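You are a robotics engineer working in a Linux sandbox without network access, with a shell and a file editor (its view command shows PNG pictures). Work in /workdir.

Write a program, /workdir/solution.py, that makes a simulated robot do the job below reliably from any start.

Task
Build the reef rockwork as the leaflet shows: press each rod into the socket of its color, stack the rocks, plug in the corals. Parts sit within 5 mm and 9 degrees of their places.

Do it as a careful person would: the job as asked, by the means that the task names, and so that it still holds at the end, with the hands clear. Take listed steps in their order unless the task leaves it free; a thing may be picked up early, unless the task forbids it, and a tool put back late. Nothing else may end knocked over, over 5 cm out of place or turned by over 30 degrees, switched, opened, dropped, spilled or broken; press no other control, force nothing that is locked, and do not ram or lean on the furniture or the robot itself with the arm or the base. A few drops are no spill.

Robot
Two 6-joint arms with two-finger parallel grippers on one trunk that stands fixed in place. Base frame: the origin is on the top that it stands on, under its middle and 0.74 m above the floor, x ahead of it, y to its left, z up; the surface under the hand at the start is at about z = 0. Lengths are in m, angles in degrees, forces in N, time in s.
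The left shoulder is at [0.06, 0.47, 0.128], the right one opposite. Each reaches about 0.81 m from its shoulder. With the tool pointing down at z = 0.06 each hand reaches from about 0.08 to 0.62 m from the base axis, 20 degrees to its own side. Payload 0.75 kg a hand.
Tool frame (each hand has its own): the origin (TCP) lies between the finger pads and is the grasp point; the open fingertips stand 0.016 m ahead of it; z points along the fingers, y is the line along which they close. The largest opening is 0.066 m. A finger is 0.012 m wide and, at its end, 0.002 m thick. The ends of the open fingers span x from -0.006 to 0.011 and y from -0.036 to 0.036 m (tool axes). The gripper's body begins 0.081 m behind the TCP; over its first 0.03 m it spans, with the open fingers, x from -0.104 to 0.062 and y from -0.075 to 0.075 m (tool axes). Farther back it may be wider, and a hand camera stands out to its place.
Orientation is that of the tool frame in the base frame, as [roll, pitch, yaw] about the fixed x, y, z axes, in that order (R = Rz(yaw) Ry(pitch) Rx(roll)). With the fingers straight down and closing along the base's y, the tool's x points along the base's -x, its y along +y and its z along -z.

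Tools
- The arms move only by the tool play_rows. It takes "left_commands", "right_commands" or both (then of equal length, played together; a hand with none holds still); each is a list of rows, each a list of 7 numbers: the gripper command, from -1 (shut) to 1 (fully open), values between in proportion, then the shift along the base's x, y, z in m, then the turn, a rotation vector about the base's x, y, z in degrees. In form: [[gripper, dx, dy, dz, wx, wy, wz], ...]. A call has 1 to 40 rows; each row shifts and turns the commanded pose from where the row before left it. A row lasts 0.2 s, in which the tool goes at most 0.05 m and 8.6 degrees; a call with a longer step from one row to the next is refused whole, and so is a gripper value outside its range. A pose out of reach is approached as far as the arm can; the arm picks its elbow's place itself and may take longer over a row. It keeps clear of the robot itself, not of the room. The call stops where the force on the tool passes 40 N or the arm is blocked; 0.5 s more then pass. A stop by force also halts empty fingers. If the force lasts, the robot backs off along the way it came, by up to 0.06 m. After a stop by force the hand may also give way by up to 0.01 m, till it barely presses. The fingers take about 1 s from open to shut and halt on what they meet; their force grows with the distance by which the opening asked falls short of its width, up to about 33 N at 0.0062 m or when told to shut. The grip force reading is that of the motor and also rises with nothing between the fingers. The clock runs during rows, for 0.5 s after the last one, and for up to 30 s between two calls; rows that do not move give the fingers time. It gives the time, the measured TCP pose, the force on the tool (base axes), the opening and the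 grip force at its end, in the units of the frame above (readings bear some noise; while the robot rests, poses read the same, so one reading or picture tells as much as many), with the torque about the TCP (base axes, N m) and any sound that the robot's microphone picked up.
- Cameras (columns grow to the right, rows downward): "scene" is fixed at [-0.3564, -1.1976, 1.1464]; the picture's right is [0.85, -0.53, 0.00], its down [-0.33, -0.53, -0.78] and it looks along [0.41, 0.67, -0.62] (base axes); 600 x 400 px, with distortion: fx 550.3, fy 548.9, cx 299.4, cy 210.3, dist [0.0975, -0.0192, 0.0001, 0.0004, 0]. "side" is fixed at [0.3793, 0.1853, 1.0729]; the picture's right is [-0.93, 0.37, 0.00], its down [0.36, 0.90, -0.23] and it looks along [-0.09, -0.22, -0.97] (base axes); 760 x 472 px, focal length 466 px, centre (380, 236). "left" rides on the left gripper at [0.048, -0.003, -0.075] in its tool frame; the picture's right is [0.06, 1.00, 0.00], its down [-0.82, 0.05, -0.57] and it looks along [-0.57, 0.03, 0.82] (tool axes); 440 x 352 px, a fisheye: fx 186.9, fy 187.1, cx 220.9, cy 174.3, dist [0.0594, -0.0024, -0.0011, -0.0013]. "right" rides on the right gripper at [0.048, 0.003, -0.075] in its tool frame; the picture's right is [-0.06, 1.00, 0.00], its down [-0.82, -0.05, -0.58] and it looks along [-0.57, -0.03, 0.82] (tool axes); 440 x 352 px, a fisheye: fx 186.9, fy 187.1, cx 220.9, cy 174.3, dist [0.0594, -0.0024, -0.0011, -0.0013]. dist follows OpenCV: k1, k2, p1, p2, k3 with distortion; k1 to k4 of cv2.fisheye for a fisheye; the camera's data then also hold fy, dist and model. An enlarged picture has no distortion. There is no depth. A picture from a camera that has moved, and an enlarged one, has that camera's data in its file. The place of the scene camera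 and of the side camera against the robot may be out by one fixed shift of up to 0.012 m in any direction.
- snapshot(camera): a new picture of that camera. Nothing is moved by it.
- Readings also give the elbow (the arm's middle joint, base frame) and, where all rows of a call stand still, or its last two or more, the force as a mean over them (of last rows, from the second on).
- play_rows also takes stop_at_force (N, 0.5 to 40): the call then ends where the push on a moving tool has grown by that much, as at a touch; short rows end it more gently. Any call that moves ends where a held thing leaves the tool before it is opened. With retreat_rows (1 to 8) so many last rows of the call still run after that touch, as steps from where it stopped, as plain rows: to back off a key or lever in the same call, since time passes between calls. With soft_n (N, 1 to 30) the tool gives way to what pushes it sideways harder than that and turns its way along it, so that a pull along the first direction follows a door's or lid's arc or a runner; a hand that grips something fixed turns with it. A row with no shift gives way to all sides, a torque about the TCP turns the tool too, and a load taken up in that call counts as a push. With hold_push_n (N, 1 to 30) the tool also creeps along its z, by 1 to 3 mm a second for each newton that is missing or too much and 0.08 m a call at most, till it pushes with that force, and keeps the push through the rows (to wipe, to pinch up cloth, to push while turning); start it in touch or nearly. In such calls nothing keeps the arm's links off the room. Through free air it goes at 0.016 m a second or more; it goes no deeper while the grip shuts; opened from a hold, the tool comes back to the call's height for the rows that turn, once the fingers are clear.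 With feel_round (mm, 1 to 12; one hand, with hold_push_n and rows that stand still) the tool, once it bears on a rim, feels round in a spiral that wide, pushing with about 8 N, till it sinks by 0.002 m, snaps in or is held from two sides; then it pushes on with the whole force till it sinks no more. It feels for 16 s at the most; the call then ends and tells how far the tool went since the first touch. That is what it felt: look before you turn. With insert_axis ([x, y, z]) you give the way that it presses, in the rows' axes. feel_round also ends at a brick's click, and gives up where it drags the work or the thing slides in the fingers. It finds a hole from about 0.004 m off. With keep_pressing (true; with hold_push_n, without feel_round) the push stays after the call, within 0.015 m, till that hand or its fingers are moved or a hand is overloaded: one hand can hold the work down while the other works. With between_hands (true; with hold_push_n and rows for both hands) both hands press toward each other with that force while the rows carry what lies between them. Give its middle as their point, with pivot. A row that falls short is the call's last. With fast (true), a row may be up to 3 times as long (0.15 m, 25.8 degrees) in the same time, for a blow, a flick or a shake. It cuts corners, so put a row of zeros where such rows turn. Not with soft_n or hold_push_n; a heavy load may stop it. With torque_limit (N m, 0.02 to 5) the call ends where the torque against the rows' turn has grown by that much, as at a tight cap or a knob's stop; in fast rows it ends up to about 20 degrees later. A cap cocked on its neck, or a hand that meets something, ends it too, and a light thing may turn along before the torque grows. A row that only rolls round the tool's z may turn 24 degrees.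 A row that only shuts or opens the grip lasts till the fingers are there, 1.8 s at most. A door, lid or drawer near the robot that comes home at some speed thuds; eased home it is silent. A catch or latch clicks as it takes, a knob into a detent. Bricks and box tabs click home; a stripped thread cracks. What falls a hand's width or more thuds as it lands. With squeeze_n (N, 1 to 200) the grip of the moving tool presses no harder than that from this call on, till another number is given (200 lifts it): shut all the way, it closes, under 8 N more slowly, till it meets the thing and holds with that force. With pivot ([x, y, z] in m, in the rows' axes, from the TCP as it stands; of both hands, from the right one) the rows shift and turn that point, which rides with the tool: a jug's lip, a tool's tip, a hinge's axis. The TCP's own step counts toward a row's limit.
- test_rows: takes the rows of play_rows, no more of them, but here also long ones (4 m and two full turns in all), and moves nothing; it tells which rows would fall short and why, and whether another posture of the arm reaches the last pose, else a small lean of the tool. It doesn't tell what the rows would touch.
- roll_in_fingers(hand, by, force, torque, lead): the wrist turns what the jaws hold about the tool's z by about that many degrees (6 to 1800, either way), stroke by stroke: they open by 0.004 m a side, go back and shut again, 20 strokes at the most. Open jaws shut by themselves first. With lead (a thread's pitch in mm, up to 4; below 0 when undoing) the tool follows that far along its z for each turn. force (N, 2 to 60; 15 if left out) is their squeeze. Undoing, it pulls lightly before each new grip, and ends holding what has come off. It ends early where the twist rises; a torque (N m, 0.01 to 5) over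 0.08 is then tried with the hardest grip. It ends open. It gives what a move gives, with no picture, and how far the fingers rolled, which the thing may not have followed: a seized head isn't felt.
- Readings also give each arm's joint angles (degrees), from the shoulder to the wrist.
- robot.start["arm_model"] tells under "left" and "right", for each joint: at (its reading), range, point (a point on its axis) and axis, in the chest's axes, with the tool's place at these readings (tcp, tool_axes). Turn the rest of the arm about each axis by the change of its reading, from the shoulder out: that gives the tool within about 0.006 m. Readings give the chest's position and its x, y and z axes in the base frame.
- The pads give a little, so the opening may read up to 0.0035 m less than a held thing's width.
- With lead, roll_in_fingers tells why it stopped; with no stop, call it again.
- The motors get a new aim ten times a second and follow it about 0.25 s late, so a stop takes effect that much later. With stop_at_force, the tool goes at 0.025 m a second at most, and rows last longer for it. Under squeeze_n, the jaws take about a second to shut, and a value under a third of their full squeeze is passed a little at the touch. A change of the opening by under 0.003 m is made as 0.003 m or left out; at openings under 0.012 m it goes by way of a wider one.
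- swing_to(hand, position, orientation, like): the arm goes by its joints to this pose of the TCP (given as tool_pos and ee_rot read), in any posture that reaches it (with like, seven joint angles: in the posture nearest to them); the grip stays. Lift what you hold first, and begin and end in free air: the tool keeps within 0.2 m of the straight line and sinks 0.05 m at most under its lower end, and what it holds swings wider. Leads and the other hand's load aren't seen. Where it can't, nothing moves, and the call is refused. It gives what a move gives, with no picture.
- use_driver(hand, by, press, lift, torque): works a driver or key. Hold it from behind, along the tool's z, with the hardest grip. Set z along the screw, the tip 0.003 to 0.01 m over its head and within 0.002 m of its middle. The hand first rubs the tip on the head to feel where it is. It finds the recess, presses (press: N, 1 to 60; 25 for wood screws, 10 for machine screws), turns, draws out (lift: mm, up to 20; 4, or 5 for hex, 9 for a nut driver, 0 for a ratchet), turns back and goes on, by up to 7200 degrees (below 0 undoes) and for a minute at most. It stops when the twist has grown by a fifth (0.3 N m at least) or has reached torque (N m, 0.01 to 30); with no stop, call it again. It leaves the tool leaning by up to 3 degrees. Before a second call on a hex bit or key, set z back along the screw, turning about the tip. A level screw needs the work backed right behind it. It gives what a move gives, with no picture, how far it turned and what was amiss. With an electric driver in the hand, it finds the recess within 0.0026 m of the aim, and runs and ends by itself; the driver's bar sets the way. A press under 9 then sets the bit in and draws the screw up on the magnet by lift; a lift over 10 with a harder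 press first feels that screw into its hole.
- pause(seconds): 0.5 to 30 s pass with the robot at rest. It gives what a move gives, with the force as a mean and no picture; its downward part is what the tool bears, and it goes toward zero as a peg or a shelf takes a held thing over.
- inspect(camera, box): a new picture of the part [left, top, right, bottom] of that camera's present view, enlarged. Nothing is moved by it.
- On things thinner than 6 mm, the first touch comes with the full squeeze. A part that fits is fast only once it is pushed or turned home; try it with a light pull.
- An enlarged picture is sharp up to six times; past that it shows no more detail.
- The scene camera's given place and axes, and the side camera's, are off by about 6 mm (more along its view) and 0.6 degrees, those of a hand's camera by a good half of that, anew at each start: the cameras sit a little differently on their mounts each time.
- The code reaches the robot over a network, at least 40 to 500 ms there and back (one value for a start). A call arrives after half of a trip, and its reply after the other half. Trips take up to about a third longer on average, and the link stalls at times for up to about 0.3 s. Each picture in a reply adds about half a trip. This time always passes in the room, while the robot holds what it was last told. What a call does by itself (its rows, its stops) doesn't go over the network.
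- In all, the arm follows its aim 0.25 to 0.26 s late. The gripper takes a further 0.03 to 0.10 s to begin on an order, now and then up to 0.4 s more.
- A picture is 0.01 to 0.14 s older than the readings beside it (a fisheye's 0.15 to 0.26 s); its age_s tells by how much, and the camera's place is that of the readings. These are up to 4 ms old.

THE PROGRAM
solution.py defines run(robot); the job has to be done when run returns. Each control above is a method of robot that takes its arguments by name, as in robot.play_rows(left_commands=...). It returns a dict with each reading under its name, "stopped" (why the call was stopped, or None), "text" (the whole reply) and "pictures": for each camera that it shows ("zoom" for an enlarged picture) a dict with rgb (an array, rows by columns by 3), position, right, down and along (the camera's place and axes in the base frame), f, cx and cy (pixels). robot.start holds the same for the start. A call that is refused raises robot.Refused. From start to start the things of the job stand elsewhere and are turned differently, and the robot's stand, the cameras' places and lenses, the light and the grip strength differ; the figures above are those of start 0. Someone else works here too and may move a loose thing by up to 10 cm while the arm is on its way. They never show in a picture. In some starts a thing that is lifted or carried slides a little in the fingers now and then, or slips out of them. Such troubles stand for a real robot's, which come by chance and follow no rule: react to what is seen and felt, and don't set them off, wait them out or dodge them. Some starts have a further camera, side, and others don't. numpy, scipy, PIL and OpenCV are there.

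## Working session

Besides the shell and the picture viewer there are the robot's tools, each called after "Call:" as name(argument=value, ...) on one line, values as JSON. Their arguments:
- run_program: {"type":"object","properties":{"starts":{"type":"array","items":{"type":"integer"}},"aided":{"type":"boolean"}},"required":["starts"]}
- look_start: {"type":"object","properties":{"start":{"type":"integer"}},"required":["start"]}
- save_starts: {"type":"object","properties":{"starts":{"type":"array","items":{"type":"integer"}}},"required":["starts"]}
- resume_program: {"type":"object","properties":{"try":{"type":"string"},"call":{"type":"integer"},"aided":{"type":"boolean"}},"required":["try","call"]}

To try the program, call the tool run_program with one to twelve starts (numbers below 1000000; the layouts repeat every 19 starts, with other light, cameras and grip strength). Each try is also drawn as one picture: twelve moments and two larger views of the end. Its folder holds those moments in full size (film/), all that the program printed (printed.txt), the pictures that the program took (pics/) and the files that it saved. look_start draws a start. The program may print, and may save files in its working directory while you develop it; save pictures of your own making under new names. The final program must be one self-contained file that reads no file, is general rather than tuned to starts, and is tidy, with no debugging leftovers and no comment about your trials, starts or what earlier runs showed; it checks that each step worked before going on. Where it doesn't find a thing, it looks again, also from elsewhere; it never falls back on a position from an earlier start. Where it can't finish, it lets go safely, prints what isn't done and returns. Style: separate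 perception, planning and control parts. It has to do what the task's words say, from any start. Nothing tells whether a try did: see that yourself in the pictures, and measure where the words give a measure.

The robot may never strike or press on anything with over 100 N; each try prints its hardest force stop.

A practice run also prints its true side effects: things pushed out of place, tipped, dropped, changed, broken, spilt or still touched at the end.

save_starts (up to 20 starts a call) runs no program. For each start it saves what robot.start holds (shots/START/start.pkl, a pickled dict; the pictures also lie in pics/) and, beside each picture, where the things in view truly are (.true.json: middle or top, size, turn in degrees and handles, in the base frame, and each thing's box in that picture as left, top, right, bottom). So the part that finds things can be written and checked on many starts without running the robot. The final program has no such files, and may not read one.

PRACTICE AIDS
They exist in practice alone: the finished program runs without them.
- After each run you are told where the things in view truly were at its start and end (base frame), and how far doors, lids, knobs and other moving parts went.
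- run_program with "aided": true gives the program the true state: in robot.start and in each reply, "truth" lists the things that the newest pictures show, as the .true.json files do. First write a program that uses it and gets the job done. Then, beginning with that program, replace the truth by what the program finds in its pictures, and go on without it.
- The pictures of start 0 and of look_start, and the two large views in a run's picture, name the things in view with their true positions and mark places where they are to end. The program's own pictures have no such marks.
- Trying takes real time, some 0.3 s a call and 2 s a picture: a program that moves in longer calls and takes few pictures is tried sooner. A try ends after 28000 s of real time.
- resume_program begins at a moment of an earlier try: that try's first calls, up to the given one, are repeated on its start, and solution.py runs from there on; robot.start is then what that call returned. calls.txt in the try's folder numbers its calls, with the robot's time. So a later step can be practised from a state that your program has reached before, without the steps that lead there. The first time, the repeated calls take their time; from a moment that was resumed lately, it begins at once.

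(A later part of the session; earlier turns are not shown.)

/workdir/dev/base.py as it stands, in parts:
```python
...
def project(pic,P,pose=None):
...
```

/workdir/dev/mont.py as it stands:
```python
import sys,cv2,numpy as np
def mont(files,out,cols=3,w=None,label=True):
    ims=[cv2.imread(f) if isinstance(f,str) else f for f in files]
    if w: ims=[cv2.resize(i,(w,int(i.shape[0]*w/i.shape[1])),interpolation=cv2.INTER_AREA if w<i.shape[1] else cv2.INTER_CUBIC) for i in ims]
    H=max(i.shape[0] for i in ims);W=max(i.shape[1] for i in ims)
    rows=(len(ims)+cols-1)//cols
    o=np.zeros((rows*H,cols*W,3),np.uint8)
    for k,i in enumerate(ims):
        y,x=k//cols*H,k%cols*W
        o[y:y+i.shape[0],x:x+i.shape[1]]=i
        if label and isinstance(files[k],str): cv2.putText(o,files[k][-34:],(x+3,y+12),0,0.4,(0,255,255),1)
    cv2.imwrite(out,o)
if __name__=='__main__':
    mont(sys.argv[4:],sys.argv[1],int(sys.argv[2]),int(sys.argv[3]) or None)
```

View /workdir/dev/m.png

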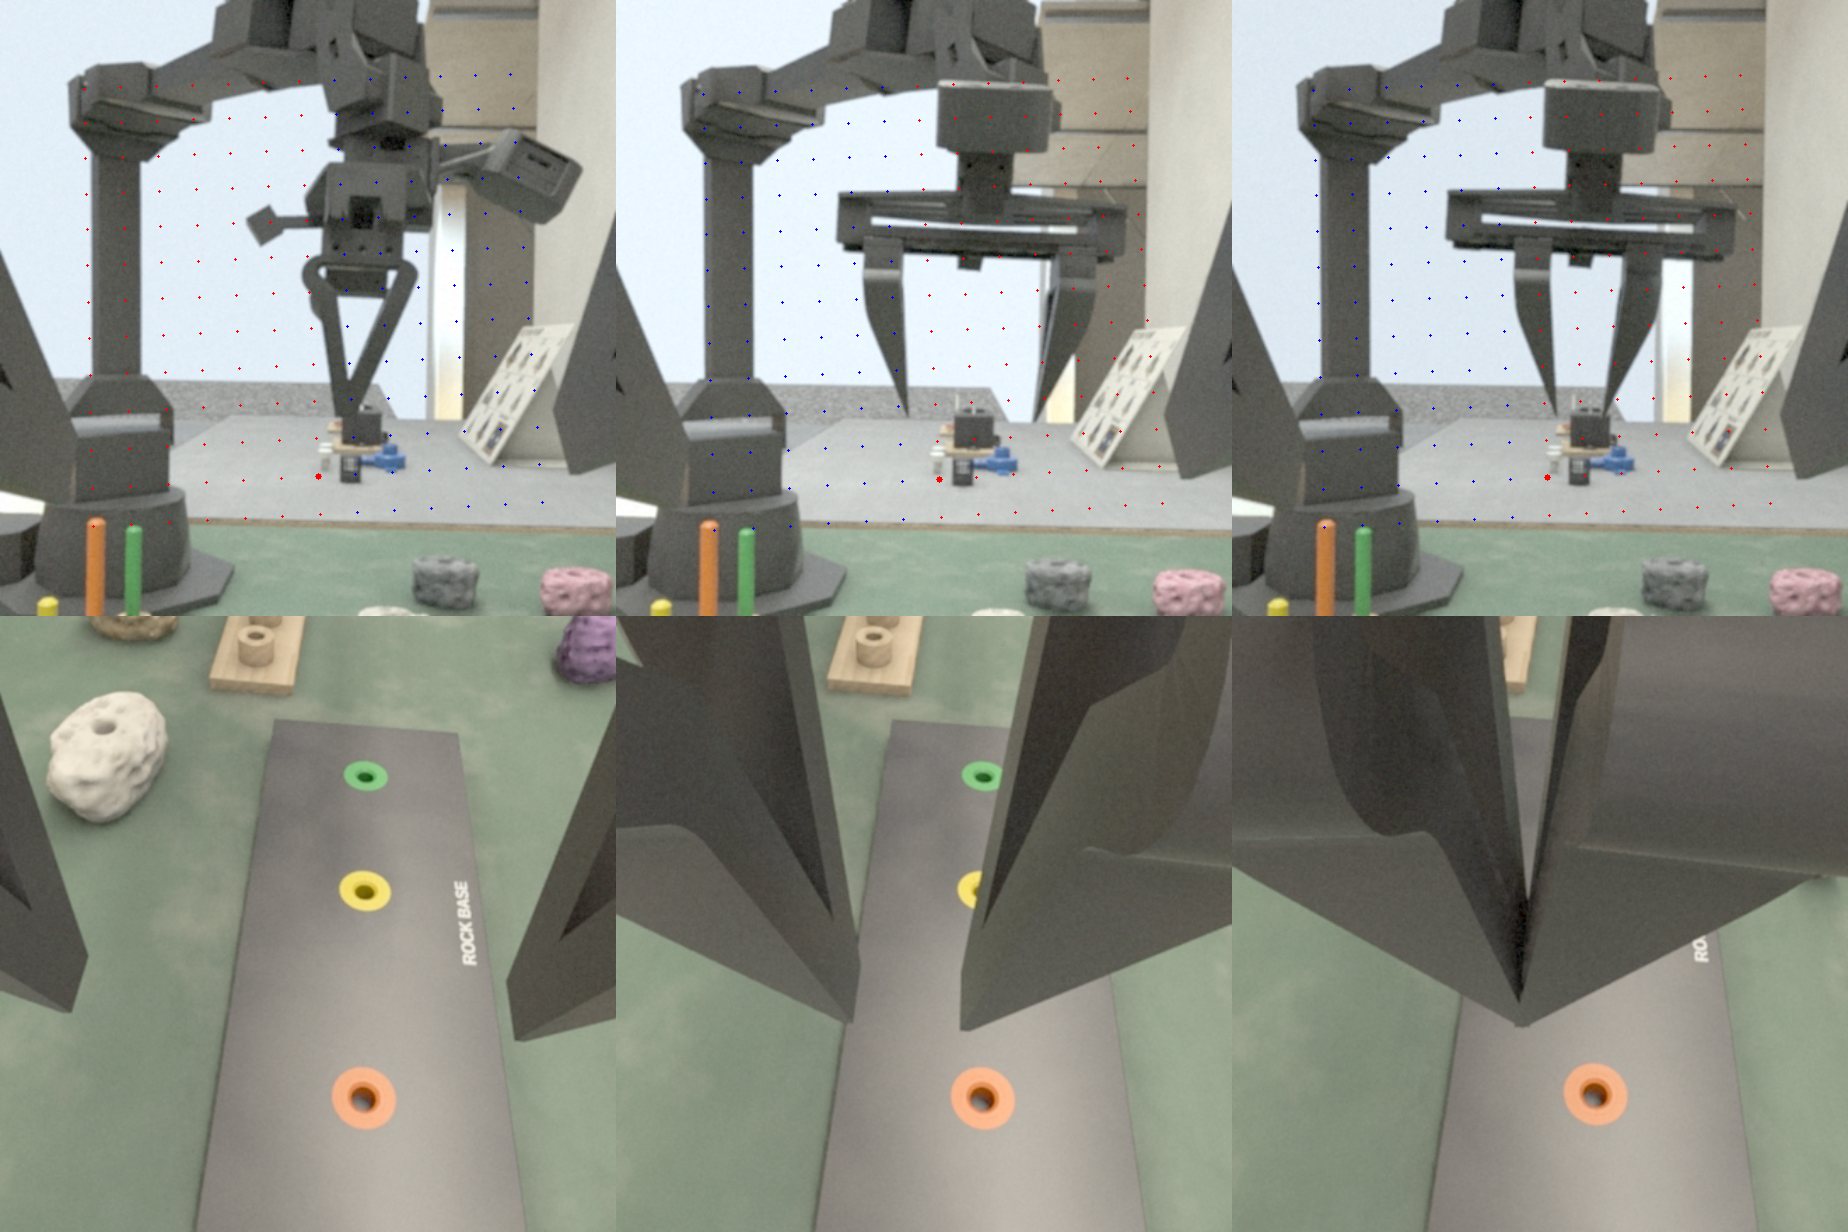

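Call:
save_starts(starts=[19,40,61,82,103,124,145,166,187,208,229,250,271,292,313,334,355,376,397,418])

```text
shots/19: start.pkl, pics/000_scene.true.json, pics/000_right.true.json, pics/000_left.true.json, pics/000_side.true.json
shots/40: start.pkl, pics/000_scene.true.json, pics/000_right.true.json, pics/000_left.true.json, pics/000_side.true.json
shots/61: start.pkl, pics/000_scene.true.json, pics/000_right.true.json, pics/000_left.true.json, pics/000_side.true.json
shots/82: start.pkl, pics/000_scene.true.json, pics/000_right.true.json, pics/000_left.true.json, pics/000_side.true.json
shots/103: start.pkl, pics/000_scene.true.json, pics/000_right.true.json, pics/000_left.true.json, pics/000_side.true.json
shots/124: start.pkl, pics/000_scene.true.json, pics/000_right.true.json, pics/000_left.true.json, pics/000_side.true.json
shots/145: start.pkl, pics/000_scene.true.json, pics/000_right.true.json, pics/000_left.true.json, pics/000_side.true.json
shots/166: start.pkl, pics/000_scene.true.json, pics/000_right.true.json, pics/000_left.true.json, pics/000_side.true.json
shots/187: start.pkl, pics/000_scene.true.json, pics/000_right.true.json, pics/000_left.true.json, pics/000_side.true.json
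shots/208: start.pkl, pics/000_scene.true.json, pics/000_right.true.json, pics/000_left.true.json, pics/000_side.true.json
shots/229: start.pkl, pics/000_scene.true.json, pics/000_right.true.json, pics/000_left.true.json, pics/000_side.true.json
shots/250: start.pkl, pics/000_scene.true.json, pics/000_right.true.json, pics/000_left.true.json, pics/000_side.true.json
shots/271: start.pkl, pics/000_scene.true.json, pics/000_right.true.json, pics/000_left.true.json, pics/000_side.true.json
shots/292: start.pkl, pics/000_scene.true.json, pics/000_right.true.json, pics/000_left.true.json, pics/000_side.true.json
shots/313: start.pkl, pics/000_scene.true.json, pics/000_right.true.json, pics/000_left.true.json, pics/000_side.true.json
shots/334: start.pkl, pics/000_scene.true.json, pics/000_right.true.json, pics/000_left.true.json, pics/000_side.true.json
shots/355: start.pkl, pics/000_scene.true.json, pics/000_right.true.json, pics/000_left.true.json, pics/000_side.true.json
shots/376: start.pkl, pics/000_scene.true.json, pics/000_right.true.json, pics/000_left.true.json, pics/000_side.true.json
shots/397: start.pkl, pics/000_scene.true.json, pics/000_right.true.json, pics/000_left.true.json, pics/000_side.true.json
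shots/418: start.pkl, pics/000_scene.true.json, pics/000_right.true.json, pics/000_left.true.json, pics/000_side.true.json
```

```bash
cd /workdir; cat > dev/t.py <<'E'
from base import *
from scipy.optimize import least_squares
P={s:pickle.load(open(f'/workdir/shots/{s}/start.pkl','rb'))['pictures'] for s in (0,3,8,9,12,14,17,18,2,5)}
def tri(obs):
    r=least_squares(lambda X:np.concatenate([project(P[s][c],X)[0]-u for s,c,u in obs]),[0,0,.2]); print(r.x.round(3),abs(r.fun).max().round(1))
tri([(0,'scene',(186,252)),(0,'side',(507,209)),(2,'scene',(369,310)),(5,'scene',(395,276)),(14,'scene',(371,262))])
tri([(0,'scene',(83,97)),(3,'scene',(130,137)),(14,'scene',(458,118)),(18,'scene',(431,82)),(2,'scene',(484,66))])
tri([(0,'scene',(66,30)),(14,'scene',(470,48)),(18,'scene',(438,26))])
import glob
for s in (19,40,61,82,103,124,145,166,187,208,229,250,271,292,313,334,355,376,397,418):
    d=pickle.load(open(f'/workdir/shots/{s}/start.pkl','rb')); l=d['pictures']['left']; print(s,len(d['pictures']),l['f'],l['cx'],l['rgb'].shape[:2],l['dist'][0],d['arm_model']['left']['point'][1],d['chest position'][2],end=' | ')
E
cd dev; python3 t.py; cd ..; python3 dev/mont.py dev/m.png 5 360 shots/{19,40,61,82,103,124,145,166,187,208,229,250,271,292,313,334,355,376,397,418}/pics/000_right.png
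```

```text
[-0.011  0.     0.042] 7.6
[-0.172  0.006  0.576] 7.5
[-0.174 -0.014  0.728] 2.8
19 4 186.9 220.9 (352, 440) 0.0594 [0.06, 0.47, 0.0] 0.1279 | 40 4 186.9 220.9 (352, 440) 0.0594 [0.06, 0.47, 0.0] 0.1281 | 61 4 186.9 220.9 (352, 440) 0.0594 [0.06, 0.47, 0.0] 0.128 | 82 4 186.9 220.9 (352, 440) 0.0594 [0.06, 0.47, 0.0] 0.1279 | 103 4 186.9 220.9 (352, 440) 0.0594 [0.06, 0.47, 0.0] 0.128 | 124 4 186.9 220.9 (352, 440) 0.0594 [0.06, 0.47, 0.0] 0.1283 | 145 4 186.9 220.9 (352, 440) 0.0594 [0.06, 0.47, 0.0] 0.128 | 166 4 186.9 220.9 (352, 440) 0.0594 [0.06, 0.47, 0.0] 0.128 | 187 4 186.9 220.9 (352, 440) 0.0594 [0.06, 0.47, 0.0] 0.128 | 208 4 186.9 220.9 (352, 440) 0.0594 [0.06, 0.47, 0.0] 0.128 | 229 4 186.9 220.9 (352, 440) 0.0594 [0.06, 0.47, 0.0] 0.128 | 250 4 186.9 220.9 (352, 440) 0.0594 [0.06, 0.47, 0.0] 0.1279 | 271 4 186.9 220.9 (352, 440) 0.0594 [0.06, 0.47, 0.0] 0.1281 | 292 4 186.9 220.9 (352, 440) 0.0594 [0.06, 0.47, 0.0] 0.1281 | 313 4 186.9 220.9 (352, 440) 0.0594 [0.06, 0.47, 0.0] 0.128 | 334 4 186.9 220.9 (352, 440) 0.0594 [0.06, 0.47, 0.0] 0.128 | 355 4 186.9 220.9 (352, 440) 0.0594 [0.06, 0.47, 0.0] 0.1279 | 376 4 186.9 220.9 (352, 440) 0.0594 [0.06, 0.47, 0.0] 0.128 | 397 4 186.9 220.9 (352, 440) 0.0594 [0.06, 0.47, 0.0] 0.1282 | 418 4 186.9 220.9 (352, 440) 0.0594 [0.06, 0.47, 0.0] 0.1279 | 
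```

View /workdir/dev/m.png

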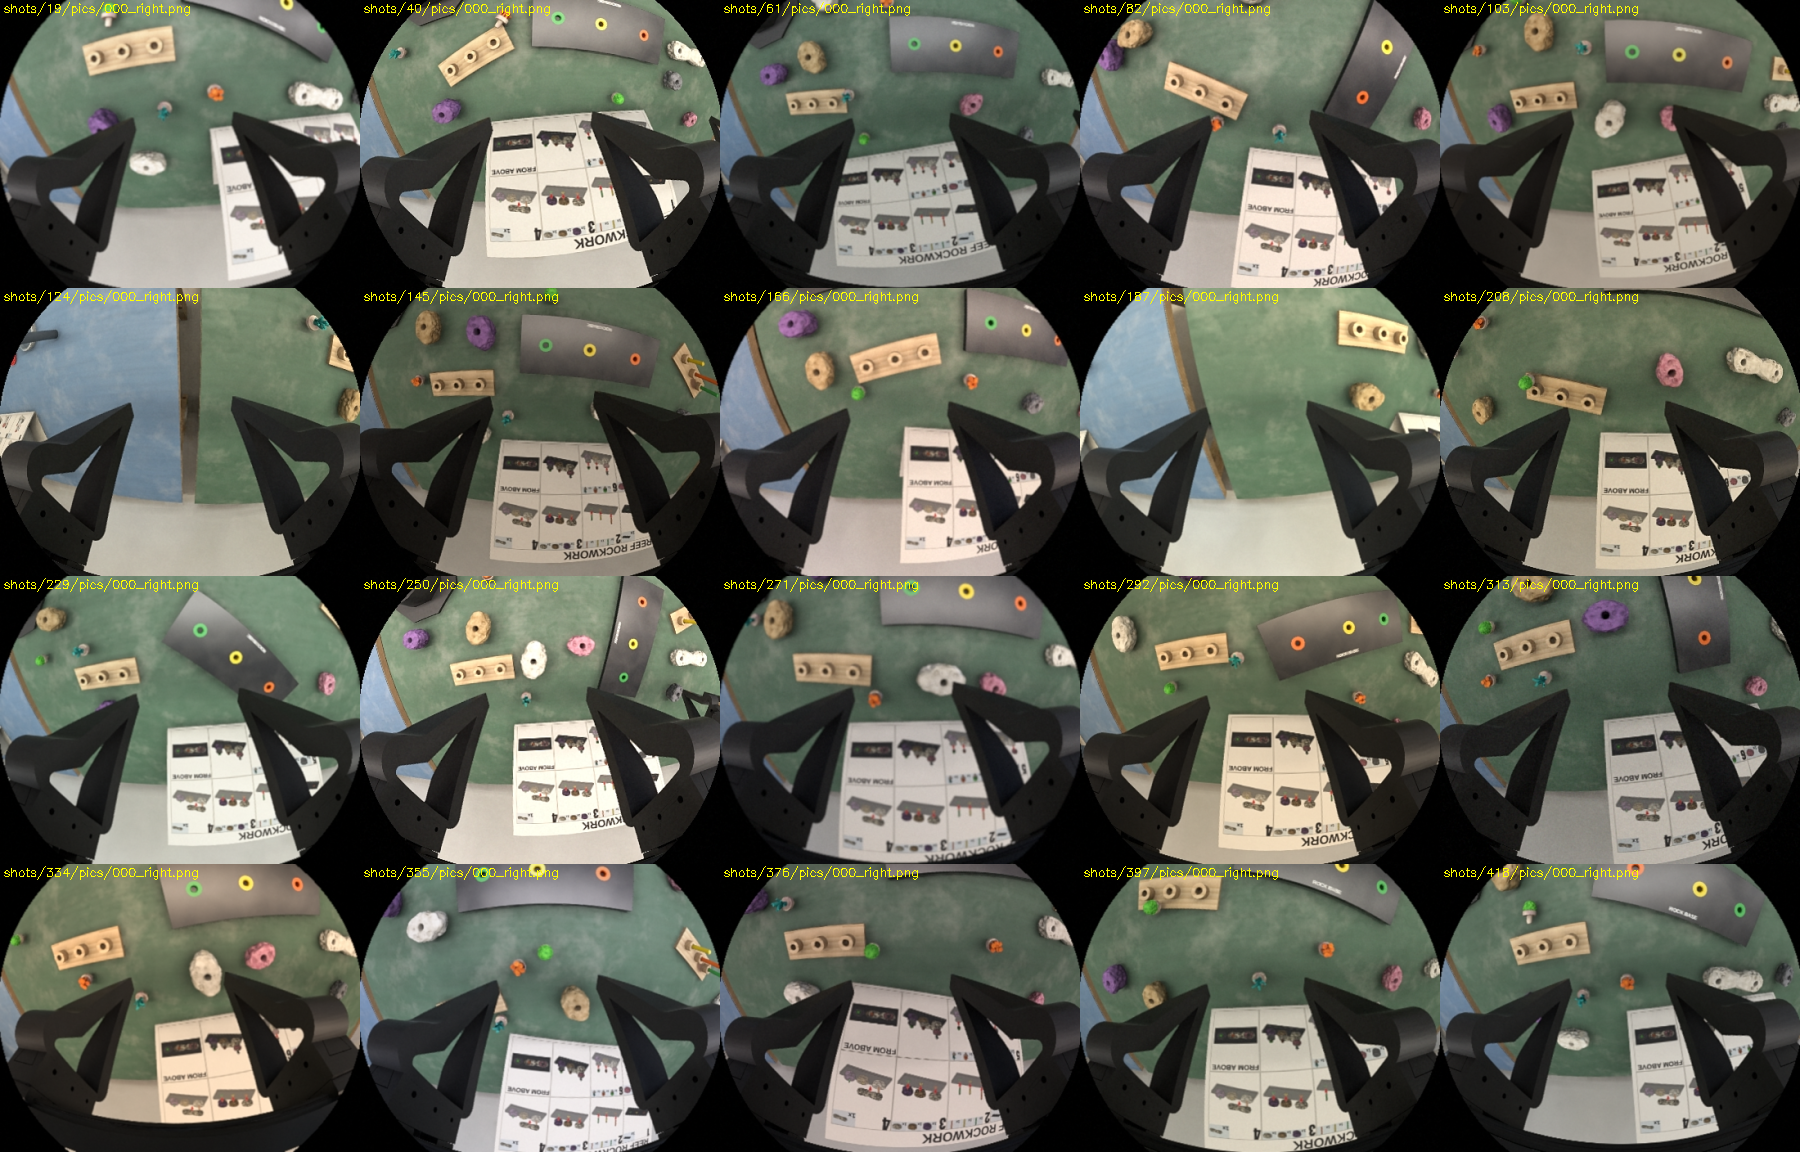

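```bash
cd /workdir
cat > dev/t.py <<'E'
from base import *
import json,glob,os
import matplotlib
E
python3 dev/t.py 2>&1 | tail -1; cat > dev/t.py <<'E'
from base import *
import json,glob,os
rows=[]
for s in sorted(map(int,os.listdir('/workdir/shots'))):
    d=pickle.load(open(f'/workdir/shots/{s}/start.pkl','rb'))
    for c in ('left','right'):
        f=cv2.GaussianBlur(d['pictures'][c]['rgb'].astype(np.float32),(0,0),1.2)+1
        L=np.log(f); a=L[...,0]-L[...,1]; b=L[...,2]-L[...,1]; v=f.mean(2)
        g=-(a+b)/2; m=(g>.1)&(g<.5)&(v>40)&(b<.1)
        w=(v>np.percentile(v,93))&(abs(g)<.1)
        k=(v>12)&(v<45)&(g<.1); k[:180]=0
        rows.append([s,c=='left',m.mean(),*np.median(f[m],0),np.median(a[m]),np.median(b[m]),np.median(a[w]),np.median(b[w]),np.median(v[w]),np.median(a[k]),np.median(b[k]),np.median(v[k]),np.std((d['pictures'][c]['rgb']-f)[m][:,1])])
R=np.array(rows); np.set_printoptions(suppress=True,linewidth=200,precision=2)
print('frac R G B a b wa wb wv ka kb kv noise')
for q in (0,10,50,90,100): print(q,np.percentile(R[:,2:],q,axis=0))
print(np.std(R[:,6]-R[:,8]),np.std(R[:,7]-R[:,9]),np.std(R[:,6]),np.std(R[:,7]), np.median(R[:,6]-R[:,8]),np.median(R[:,7]-R[:,9]))
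E
cd dev; python3 t.py
```

```text
ModuleNotFoundError: No module named 'matplotlib'
frac R G B a b wa wb wv ka kb kv noise
0 [  0.22  73.56  83.71  65.35  -0.23  -0.32  -0.02  -0.19 153.06  -0.07  -0.2   18.88   1.48]
10 [  0.28  82.15  96.3   76.86  -0.19  -0.26   0.01  -0.13 173.65  -0.02  -0.13  22.75   2.51]
50 [  0.33  95.29 110.31  91.31  -0.15  -0.2    0.04  -0.07 205.43   0.02  -0.07  28.02   3.9 ]
90 [  0.36 115.86 134.26 109.03  -0.1   -0.15   0.09  -0.03 237.7    0.1    0.01  34.09   5.74]
100 [  0.41 144.2  159.49 129.42  -0.03  -0.11   0.17   0.   254.23   0.22   0.05  37.99   8.22]
0.01881089831979881 0.01537757550801934 0.03964092519859464 0.04512874464798185 -0.19640600681304932 -0.12366282939910889
```

```bash
mkdir -p /workdir/dev/src; cd /workdir/dev
cat > src/20_geometry.py <<'E'
# =============================================================================
# Geometry: poses are 4x4 matrices, angles are radians
# =============================================================================

UP = np.array([0.0, 0.0, 1.0])
DOWN = np.diag([-1.0, 1.0, -1.0])
rad = np.radians


def turn(vector):
    return Rotation.from_rotvec(vector).as_matrix()


def turn_vector(matrix):
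    return Rotation.from_matrix(matrix).as_rotvec()


def about(axis, angle):
    """Rotation(s) about the coordinate axis 0, 1 or 2."""
    return turn(np.multiply.outer(angle, np.eye(3)[axis]))


def pose(position=(0.0, 0.0, 0.0), rotation=np.eye(3)):
    shape = np.broadcast_shapes(np.shape(position)[:-1], np.shape(rotation)[:-2])
    result = np.zeros(shape + (4, 4))
    result[..., :3, :3] = rotation
    result[..., :3, 3] = position
    result[..., 3, 3] = 1.0
    return result


def flat_pose(x, y, yaw, z=0.0):
    return pose((x, y, z), about(2, yaw))


def inverse(frame):
    return np.linalg.inv(frame)


def apply(frame, points):
    """Points (n, 3) of a frame, or of a stack of frames, in the parent frame."""
    points = np.asarray(points, float)
    if points.ndim == 1:
        return frame[..., :3, :3] @ points + frame[..., :3, 3]
    return points @ np.swapaxes(frame[..., :3, :3], -1, -2) + frame[..., None, :3, 3]


def shifted(frame, shift):
    result = frame.copy()
    result[..., :3, 3] += shift
    return result


def nudged(frame, step, pivot=None):
    """The frame shifted by step[:3] and turned by step[3:] about a point of the parent frame."""
    pivot = frame[:3, 3] if pivot is None else pivot
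    rotation = turn(step[3:6])
    return pose(pivot + step[:3] + rotation @ (frame[:3, 3] - pivot), rotation @ frame[:3, :3])


def difference(start, end):
    """The step that nudged() needs to take one frame to the other."""
    return np.r_[end[:3, 3] - start[:3, 3], turn_vector(end[:3, :3] @ start[:3, :3].T)]


def norm(vectors):
    return np.linalg.norm(vectors, axis=-1)


def unit(vectors):
    return vectors / (norm(vectors)[..., None] + 1e-12)


def wrap(angle):
    return (angle + np.pi) % (2 * np.pi) - np.pi


def heading_of(vector):
    return np.arctan2(vector[..., 1], vector[..., 0])


def tilt_of(frame):
    return np.arccos(np.clip(frame[..., 2, 2], -1.0, 1.0))


def circle(radius, z=0.0, count=48):
    angles = np.arange(count) * 2 * np.pi / count
    return np.c_[radius * np.cos(angles), radius * np.sin(angles), np.full(count, z)]


def hand_rotation(heading, pitch=0.0, roll=0.0):
    """Fingers down, the camera looking along the heading; pitch tips the fingers that way too."""
    return about(2, heading) @ about(1, -np.asarray(pitch)) @ about(0, roll) @ DOWN


class Kinematics:
    """Closed-form model of one arm.

    Its joint vector holds the waist's heading, the angles of the upper arm from the vertical
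    and of the forearm from the upper arm, the forearm's roll, and the wrist's pitch and roll.
    """

    def __init__(self, model, chest):
        points = np.array(model["point"]) + chest
        self.shoulder = points[1]
        self.upper = norm(points[3] - points[1])
        self.fore = norm(points[5] - points[3])
        self.hand = norm(np.array(model["tcp"]) + chest - points[5])
        arm = points[3] - points[1]
        crank = np.arctan2(norm(arm[:2]), arm[2])
        crank *= np.sign(arm[:2] @ (points[5] - points[1])[:2])
        crank -= rad(model["at"][1])
        limits = rad(np.delete(np.array(model["range"], float), 2, axis=0))
        limits += np.array([0.0, crank, -crank, 0.0, 0.0, 0.0])[:, None]
        self.low, self.high = limits[:, 0] + rad(4), limits[:, 1] - rad(4)
        # Keep away from the stretched elbow and from the wrist's singular posture.
        self.low[2], self.low[4] = rad(16), rad(14)
        self.low[3], self.high[3] = rad(-115), rad(115)

    def links(self, q):
        """Elbow, wrist and tool pose."""
        q = np.asarray(q)
        waist = about(2, q[..., 0])
        forearm = waist @ about(1, q[..., 1] + q[..., 2])
        elbow = self.shoulder + self.upper * (waist @ about(1, q[..., 1]))[..., 2]
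        wrist = elbow + self.fore * forearm[..., 2]
        tool = forearm @ about(2, q[..., 3]) @ about(1, q[..., 4]) @ about(2, q[..., 5])
        return elbow, wrist, pose(wrist + self.hand * tool[..., 2], tool)

    def forward(self, q):
        return self.links(q)[2]

    def solve(self, tool):
        """Joints for tool pose(s); a pose out of reach gives a stretched elbow."""
        reach = tool[..., :3, 3] - self.hand * tool[..., :3, 2] - self.shoulder
        waist = heading_of(reach)
        cosine = (norm(reach) ** 2 - self.upper ** 2 - self.fore ** 2) / (2 * self.upper * self.fore)
        elbow = np.arccos(np.clip(cosine, -1.0, 1.0))
        upper = np.arctan2(norm(reach[..., :2]), reach[..., 2]) - np.arctan2(
            self.fore * np.sin(elbow), self.upper + self.fore * np.cos(elbow))
        rest = np.swapaxes(about(2, waist) @ about(1, upper + elbow), -1, -2) @ tool[..., :3, :3]
        return np.stack([waist, upper, elbow,
                         np.arctan2(rest[..., 1, 2], rest[..., 0, 2]),
                         np.arccos(np.clip(rest[..., 2, 2], -1.0, 1.0)),
                         np.arctan2(rest[..., 2, 1], -rest[..., 2, 0])], axis=-1)

    def slack(self, q):
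        """How far the nearest joint is from its limit."""
        return np.minimum(q - self.low, self.high - q).min(axis=-1)

    def jacobian(self, q):
        here = self.forward(q)
        return np.array([difference(here, moved) for moved in self.forward(q + 1e-5 * np.eye(6))]).T / 1e-5
E
cat > src/00_head.py <<'E'
import itertools
from dataclasses import dataclass, field

import cv2
import numpy as np
from scipy.ndimage import map_coordinates
from scipy.optimize import least_squares
from scipy.spatial.transform import Rotation
E
cat > build.py <<'E'
import glob,sys
src='\n\n'.join(open(f).read() for f in sorted(glob.glob('/workdir/dev/src/*.py')))
open('/workdir/dev/sol.py','w').write(src)
if len(sys.argv)>1: open('/workdir/solution.py','w').write(src)
E
python3 build.py; cat > ../solution.py <<'E'
import sys,pickle; sys.path.insert(0,'/workdir/dev')
from sol import *
def run(robot):
    st=robot.start; rng=np.random.default_rng(0); log=[]
    rp=lambda r,h:pose(r[h+'_tool_pos'],Rotation.from_euler('xyz',r[h+'_ee_rot'],degrees=True).as_matrix())
    for h,s in (('left',1),('right',-1)):
        K=Kinematics(st['arm_model'][h],np.array(st['chest position'])); cmd=rp(st,h); cmd0=cmd.copy()
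        print(K.shoulder,K.upper,K.fore,K.hand,np.degrees(K.low),np.degrees(K.high),np.degrees(K.solve(cmd)),st[h+'_joint angles'])
        def go(q,still=2):
            nonlocal cmd
            q0=K.solve(cmd); d=difference(cmd,K.forward(q)); n=int(max(1,norm(d[:3])/.03+1,np.degrees(abs(q-q0).sum())/7+1)); n=min(n,37); rows=[]
            for T in K.forward(np.linspace(q0,q,n+1)[1:]):
                d=difference(cmd,T); rows.append([1.0,*map(float,d[:3]),*map(float,np.degrees(d[3:]))]); cmd=T
            r=robot.play_rows(**{h+'_commands':rows+[[1,0,0,0,0,0,0]]*still})
            if r['stopped']: print(r['stopped'])
            log.append((h,cmd0,cmd.copy(),rp(r,h),r[h+'_ft_force'],r[h+'_wrist_torque']))
        for p,hd,pi in (((.3,s*.4,.2),0,0),((.25,s*.15,.17),-s*60,20),((.25,-s*.02,.17),-s*90,35),((.2,s*.3,.2),-s*20,-10)):
            q=K.solve(pose(p,hand_rotation(rad(hd),rad(pi)))); go(q)
            for k in range(4):
                sg=rng.choice([-1,1],6)
                for z in (1,-1):
                    go(q+z*sg*rad(1.5)); go(q)
        go(K.solve(pose((.3,s*.45,.25),DOWN)))
    pickle.dump((st,log),open('log.pkl','wb'))
E
```

```text
(no output)
```

Call:
run_program(starts=[29,48,67])

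```text
start 29: the program ran to its end; ended at 229 s after 138 calls; force stops 1, the hardest at 42 N; side effects: none; picture: runs/010_start29/film.png
truly, at the start (base frame, m): rock base plate middle [0.244, 0.05, 0.009], turned -89.0 degrees; white rock middle [0.4, -0.047, 0.021], turned 76.0 degrees; beige rock middle [0.432, -0.229, 0.021], turned -180.0 degrees; purple rock middle [0.075, -0.229, 0.025], turned -126.0 degrees; pink rock middle [0.464, 0.437, 0.016], turned 18.0 degrees; grey rock middle [0.356, 0.451, 0.018], turned -21.0 degrees; long arch rock middle [0.351, 0.304, 0.015], turned -28.0 degrees; teal staghorn coral middle [0.295, -0.388, 0.028], turned -110.0 degrees; orange polyp coral middle [0.233, -0.373, 0.019], turned 28.0 degrees; green brain coral middle [0.117, -0.006, 0.022], turned 113.0 degrees; orange rod middle [0.113, 0.265, 0.06], turned -98.0 degrees; yellow rod middle [0.105, 0.21, 0.044], turned -98.0 degrees; green rod middle [0.121, 0.319, 0.051], turned -98.0 degrees; frag holder middle [0.33, -0.24, 0.014], turned -90.0 degrees; leaflet middle [0.569, 0.166, 0.133], turned -95.0 degrees; rod holder middle [0.113, 0.265, 0.014], turned -98.0 degrees
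truly, at the end (base frame, m): rock base plate middle [0.244, 0.05, 0.009], turned -89.0 degrees; white rock middle [0.4, -0.047, 0.021], turned 76.0 degrees; beige rock middle [0.432, -0.229, 0.021], turned -180.0 degrees; purple rock middle [0.075, -0.229, 0.025], turned -126.0 degrees; pink rock middle [0.464, 0.437, 0.016], turned 18.0 degrees; grey rock middle [0.356, 0.451, 0.018], turned -21.0 degrees; long arch rock middle [0.351, 0.304, 0.015], turned -28.0 degrees; teal staghorn coral middle [0.295, -0.388, 0.028], turned -110.0 degrees; orange polyp coral middle [0.233, -0.373, 0.019], turned 28.0 degrees; green brain coral middle [0.117, -0.006, 0.022], turned 113.0 degrees; orange rod middle [0.113, 0.265, 0.06], turned -98.0 degrees; yellow rod middle [0.105, 0.21, 0.044], turned -98.0 degrees; green rod middle [0.121, 0.319, 0.051], turned -98.0 degrees; frag holder middle [0.33, -0.24, 0.014], turned -90.0 degrees; rod holder middle [0.113, 0.265, 0.014], turned -98.0 degrees
[0.06   0.47   0.1279] 0.30594033732085735 0.29995309633341005 0.19974095724212396 [-171.          -88.76812339   16.         -115.           14.
 -171.        ] [171.          77.23187661 162.76812339 115.         122.
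 171.        ] [-9.98915443e+00  5.77167813e+00  7.43587866e+01  6.28793600e-03
  1.00987550e+02 -9.98609628e+00] [10.0, -5.5, 0.0, 85.6, 0.0, 101.0, 9.9]
stopped in row 14 (left hand): the force on the tool passed its limit at 42 N (the readings are from after the stop) (hand on the other arm); the commanded pose is now the measured one
[ 0.06   -0.47    0.1279] 0.3058571725495415 0.30005189551142647 0.19975830395755767 [-171.          -88.77699855   16.         -115.           14.
 -171.        ] [171.          77.22300145 162.77699855 115.         122.
 171.        ] [ 62.98487832  45.47744094  25.55271266   0.20954673 110.31557142
  62.34764334] [63.0, 34.4, 0.0, 36.6, 0.2, 110.4, 62.3]

start 48: the program ran to its end; ended at 246 s after 138 calls; force stops 0; side effects: none; picture: runs/010_start48/film.png
truly, at the start (base frame, m): rock base plate middle [0.244, 0.05, 0.009], turned -89.0 degrees; white rock middle [0.4, -0.047, 0.021], turned 76.0 degrees; beige rock middle [0.432, -0.229, 0.021], turned -180.0 degrees; purple rock middle [0.075, -0.229, 0.025], turned -126.0 degrees; pink rock middle [0.464, 0.437, 0.016], turned 18.0 degrees; grey rock middle [0.356, 0.451, 0.018], turned -21.0 degrees; long arch rock middle [0.351, 0.304, 0.015], turned -28.0 degrees; teal staghorn coral middle [0.295, -0.388, 0.028], turned -110.0 degrees; orange polyp coral middle [0.233, -0.373, 0.019], turned 28.0 degrees; green brain coral middle [0.117, -0.006, 0.022], turned 113.0 degrees; orange rod middle [0.113, 0.265, 0.06], turned -98.0 degrees; yellow rod middle [0.105, 0.21, 0.044], turned -98.0 degrees; green rod middle [0.121, 0.319, 0.051], turned -98.0 degrees; rod holder middle [0.113, 0.265, 0.014], turned -98.0 degrees; leaflet middle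 [0.569, 0.166, 0.133], turned -95.0 degrees; frag holder middle [0.33, -0.24, 0.014], turned -90.0 degrees
truly, at the end (base frame, m): rock base plate middle [0.244, 0.05, 0.009], turned -89.0 degrees; white rock middle [0.4, -0.047, 0.021], turned 76.0 degrees; beige rock middle [0.432, -0.229, 0.021], turned -180.0 degrees; purple rock middle [0.075, -0.229, 0.025], turned -126.0 degrees; pink rock middle [0.464, 0.437, 0.016], turned 18.0 degrees; grey rock middle [0.356, 0.451, 0.018], turned -21.0 degrees; long arch rock middle [0.351, 0.304, 0.015], turned -28.0 degrees; teal staghorn coral middle [0.295, -0.388, 0.028], turned -110.0 degrees; orange polyp coral middle [0.233, -0.373, 0.019], turned 28.0 degrees; green brain coral middle [0.117, -0.006, 0.022], turned 113.0 degrees; orange rod middle [0.113, 0.265, 0.06], turned -98.0 degrees; yellow rod middle [0.105, 0.21, 0.044], turned -98.0 degrees; green rod middle [0.121, 0.319, 0.051], turned -98.0 degrees; frag holder middle [0.33, -0.24, 0.014], turned -90.0 degrees; rod holder middle [0.113, 0.265, 0.014], turned -98.0 degrees; leaflet middle [0.569, 0.166, 0.133], turned -95.0 degrees
[0.0601 0.47   0.1279] 0.30586063819981807 0.3000110997946576 0.19973317200705543 [-171.          -88.76305863   16.         -115.           14.
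 -171.        ] [171.          77.23694137 162.76305863 115.         122.
 171.        ] [-2.21367093e+01 -6.37199750e+00  9.01851482e+01  3.33771502e-02
  9.71711704e+01 -2.20296855e+01] [22.1, -17.6, 0.0, 101.4, 0.0, 97.2, 21.9]
[ 0.0601 -0.47    0.1279] 0.3059060803580079 0.30000124999739586 0.19967155531021438 [-171.         -88.7827244   16.        -115.          14.
 -171.       ] [171.         77.2172756 162.7827244 115.        122.        171.       ] [-1.99004406e+01  1.31316841e+01  8.26096221e+01 -3.49408192e-02
  8.58394314e+01 -1.96908795e+01] [-19.9, 1.9, 0.0, 93.8, -0.1, 85.8, -19.7]

start 67: the program ran to its end; ended at 218 s after 138 calls; force stops 0; side effects: none; picture: runs/010_start67/film.png
truly, at the start (base frame, m): rock base plate middle [0.244, 0.05, 0.009], turned -89.0 degrees; white rock middle [0.4, -0.047, 0.021], turned 76.0 degrees; beige rock middle [0.432, -0.228, 0.021], turned -180.0 degrees; purple rock middle [0.075, -0.229, 0.025], turned -126.0 degrees; pink rock middle [0.464, 0.437, 0.016], turned 18.0 degrees; grey rock middle [0.356, 0.451, 0.018], turned -21.0 degrees; long arch rock middle [0.351, 0.304, 0.015], turned -28.0 degrees; teal staghorn coral middle [0.295, -0.388, 0.028], turned -110.0 degrees; orange polyp coral middle [0.233, -0.373, 0.019], turned 28.0 degrees; green brain coral middle [0.117, -0.006, 0.022], turned 113.0 degrees; orange rod middle [0.113, 0.265, 0.06], turned -98.0 degrees; yellow rod middle [0.104, 0.21, 0.044], turned -98.0 degrees; green rod middle [0.121, 0.319, 0.051], turned -98.0 degrees; frag holder middle [0.33, -0.24, 0.014], turned -90.0 degrees; leaflet middle [0.569, 0.166, 0.133], turned -95.0 degrees; rod holder middle [0.113, 0.265, 0.014], turned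 -98.0 degrees
truly, at the end (base frame, m): rock base plate middle [0.244, 0.05, 0.009], turned -89.0 degrees; white rock middle [0.4, -0.047, 0.021], turned 76.0 degrees; beige rock middle [0.432, -0.228, 0.021], turned -180.0 degrees; purple rock middle [0.075, -0.229, 0.025], turned -126.0 degrees; pink rock middle [0.464, 0.437, 0.016], turned 18.0 degrees; grey rock middle [0.356, 0.451, 0.018], turned -21.0 degrees; long arch rock middle [0.351, 0.304, 0.015], turned -28.0 degrees; teal staghorn coral middle [0.295, -0.388, 0.028], turned -110.0 degrees; orange polyp coral middle [0.233, -0.373, 0.019], turned 28.0 degrees; green brain coral middle [0.117, -0.006, 0.022], turned 113.0 degrees; orange rod middle [0.113, 0.265, 0.06], turned -98.0 degrees; yellow rod middle [0.104, 0.21, 0.044], turned -98.0 degrees; green rod middle [0.121, 0.319, 0.051], turned -98.0 degrees; frag holder middle [0.33, -0.24, 0.014], turned -90.0 degrees; rod holder middle [0.113, 0.265, 0.014], turned -98.0 degrees; leaflet middle [0.569, 0.166, 0.133], turned -95.0 degrees
[0.06   0.4699 0.128 ] 0.3058656240900569 0.2999880497619864 0.19973066865156197 [-171.          -88.77086762   16.         -115.           14.
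 -171.        ] [171.          77.22913238 162.77086762 115.         122.
 171.        ] [-3.71372491e+01  6.49052757e+00  6.65320323e+01 -4.87049946e-03
  1.07977418e+02 -3.71345230e+01] [37.2, -4.7, 0.0, 77.8, 0.0, 108.0, 37.1]
[ 0.06   -0.4701  0.128 ] 0.3058665885643609 0.2999471620135786 0.19974068188528846 [-171.         -88.7687839   16.        -115.          14.
 -171.       ] [171.         77.2312161 162.7687839 115.        122.        171.       ] [-0.19886992  7.53773463 88.07190379  0.10418315 85.49001126  0.19290111] [-0.3, -3.7, 0.0, 99.3, 0.1, 85.6, 0.1]
```

```bash
cd /workdir/dev; head -4 ../runs/009_start29/printed.txt; cat > t.py <<'E'
from sol import *
import pickle,glob
np.set_printoptions(suppress=True,linewidth=200,precision=2)
for f in sorted(glob.glob('/workdir/runs/009*/log.pkl')):
  st,log=pickle.load(open(f,'rb'))
  for h in ('left','right'):
    K=Kinematics(st['arm_model'][h],np.array(st['chest position'])); L=[l for l in log if l[0]==h]
    for b in range(4):
        B=L[b*17+1:b*17+17]; qc=K.solve(np.array([l[2] for l in B])); qr=K.solve(np.array([l[3] for l in B]))
        sg=np.sign(qc[1::2]-qc[0::2]); lag=np.degrees(qc-qr)[1::2]
        tau=np.array([K.jacobian(q).T@np.r_[l[4],l[5]] for q,l in zip(qr[1::2],B[1::2])])
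        d=(lag*sg).mean(0); res=lag-lag.mean(0)-d*sg
        if '29' in f or b==2: print(h[0],b,'d',d,'sag',lag.mean(0),'res',res.std(0),'K',-(tau*sg).mean(0)/rad(d))
E
python3 t.py
```

```text
head: cannot open '../runs/009_start29/printed.txt' for reading: No such file or directory
```

```bash
cd /workdir/dev; sed -i "s#runs/009\*#runs/010*#; s#if '29' in f or b==2#if '48' in f or (b==2 and '67' in f)#" t.py; python3 t.py
```

```text
l 0 d [0.25 0.35 0.44 0.13 0.11 0.19] sag [-0.19  0.05 -0.16  0.05 -0.11 -0.08] res [0.14 0.09 0.09 0.12 0.11 0.11] K [ 21.17  43.    85.89  14.73 -55.83   4.42]
l 1 d [0.35 0.43 0.45 0.19 0.19 0.23] sag [-0.32 -0.18 -0.41  0.48 -0.02 -0.57] res [0.14 0.08 0.1  0.22 0.17 0.23] K [25.33 92.35 85.67 22.29 27.79  6.21]
l 2 d [0.19 0.56 0.4  0.19 0.03 0.19] sag [-0.3  -0.74 -0.49  0.93 -0.31 -0.88] res [0.08 0.17 0.14 0.22 0.06 0.28] K [  51.25   59.73  122.91   -5.96 -563.45   13.93]
l 3 d [0.33 0.4  0.45 0.11 0.1  0.23] sag [ 0.05  0.22 -0.1  -0.07 -0.13  0.11] res [0.11 0.09 0.11 0.11 0.1  0.13] K [  10.7   -12.72  107.56   22.54 -116.45    7.96]
r 0 d [0.31 0.45 0.52 0.16 0.15 0.3 ] sag [-0.35  0.02  0.34  0.68 -0.46 -0.53] res [0.13 0.1  0.17 0.13 0.17 0.16] K [ 31.11  18.92  93.38 -32.03  38.68   7.39]
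r 1 d [0.32 0.52 0.5  0.09 0.06 0.31] sag [-0.05  0.09 -0.34  0.55 -0.1  -0.38] res [0.1  0.13 0.2  0.17 0.17 0.24] K [ 23.55   4.82 114.22  36.69 334.44  11.47]
r 2 d [0.3  0.65 0.42 0.13 0.11 0.37] sag [ 0.12 -0.28 -0.93 -0.18  0.56  0.17] res [0.08 0.1  0.13 0.14 0.09 0.15] K [  -8.56   23.39  127.28   -4.69 -212.97    5.45]
r 3 d [0.42 0.39 0.46 0.13 0.09 0.31] sag [-0.57  0.09  0.43  0.89 -0.68 -0.64] res [0.17 0.09 0.08 0.11 0.08 0.18] K [ 9.58 22.31 80.84 11.33 44.48 10.59]
l 2 d [0.25 0.63 0.39 0.14 0.18 0.34] sag [-0.43 -0.58 -0.55  1.37 -0.51 -1.33] res [0.08 0.1  0.18 0.15 0.12 0.12] K [ 33.64  52.94 122.    -9.03 -86.08   6.37]
r 2 d [0.29 0.68 0.41 0.18 0.17 0.31] sag [ 0.34 -0.5  -0.74 -0.8   0.15  0.84] res [0.05 0.09 0.14 0.15 0.07 0.19] K [  9.36  36.91 129.78   3.42 -88.33   6.97]
```

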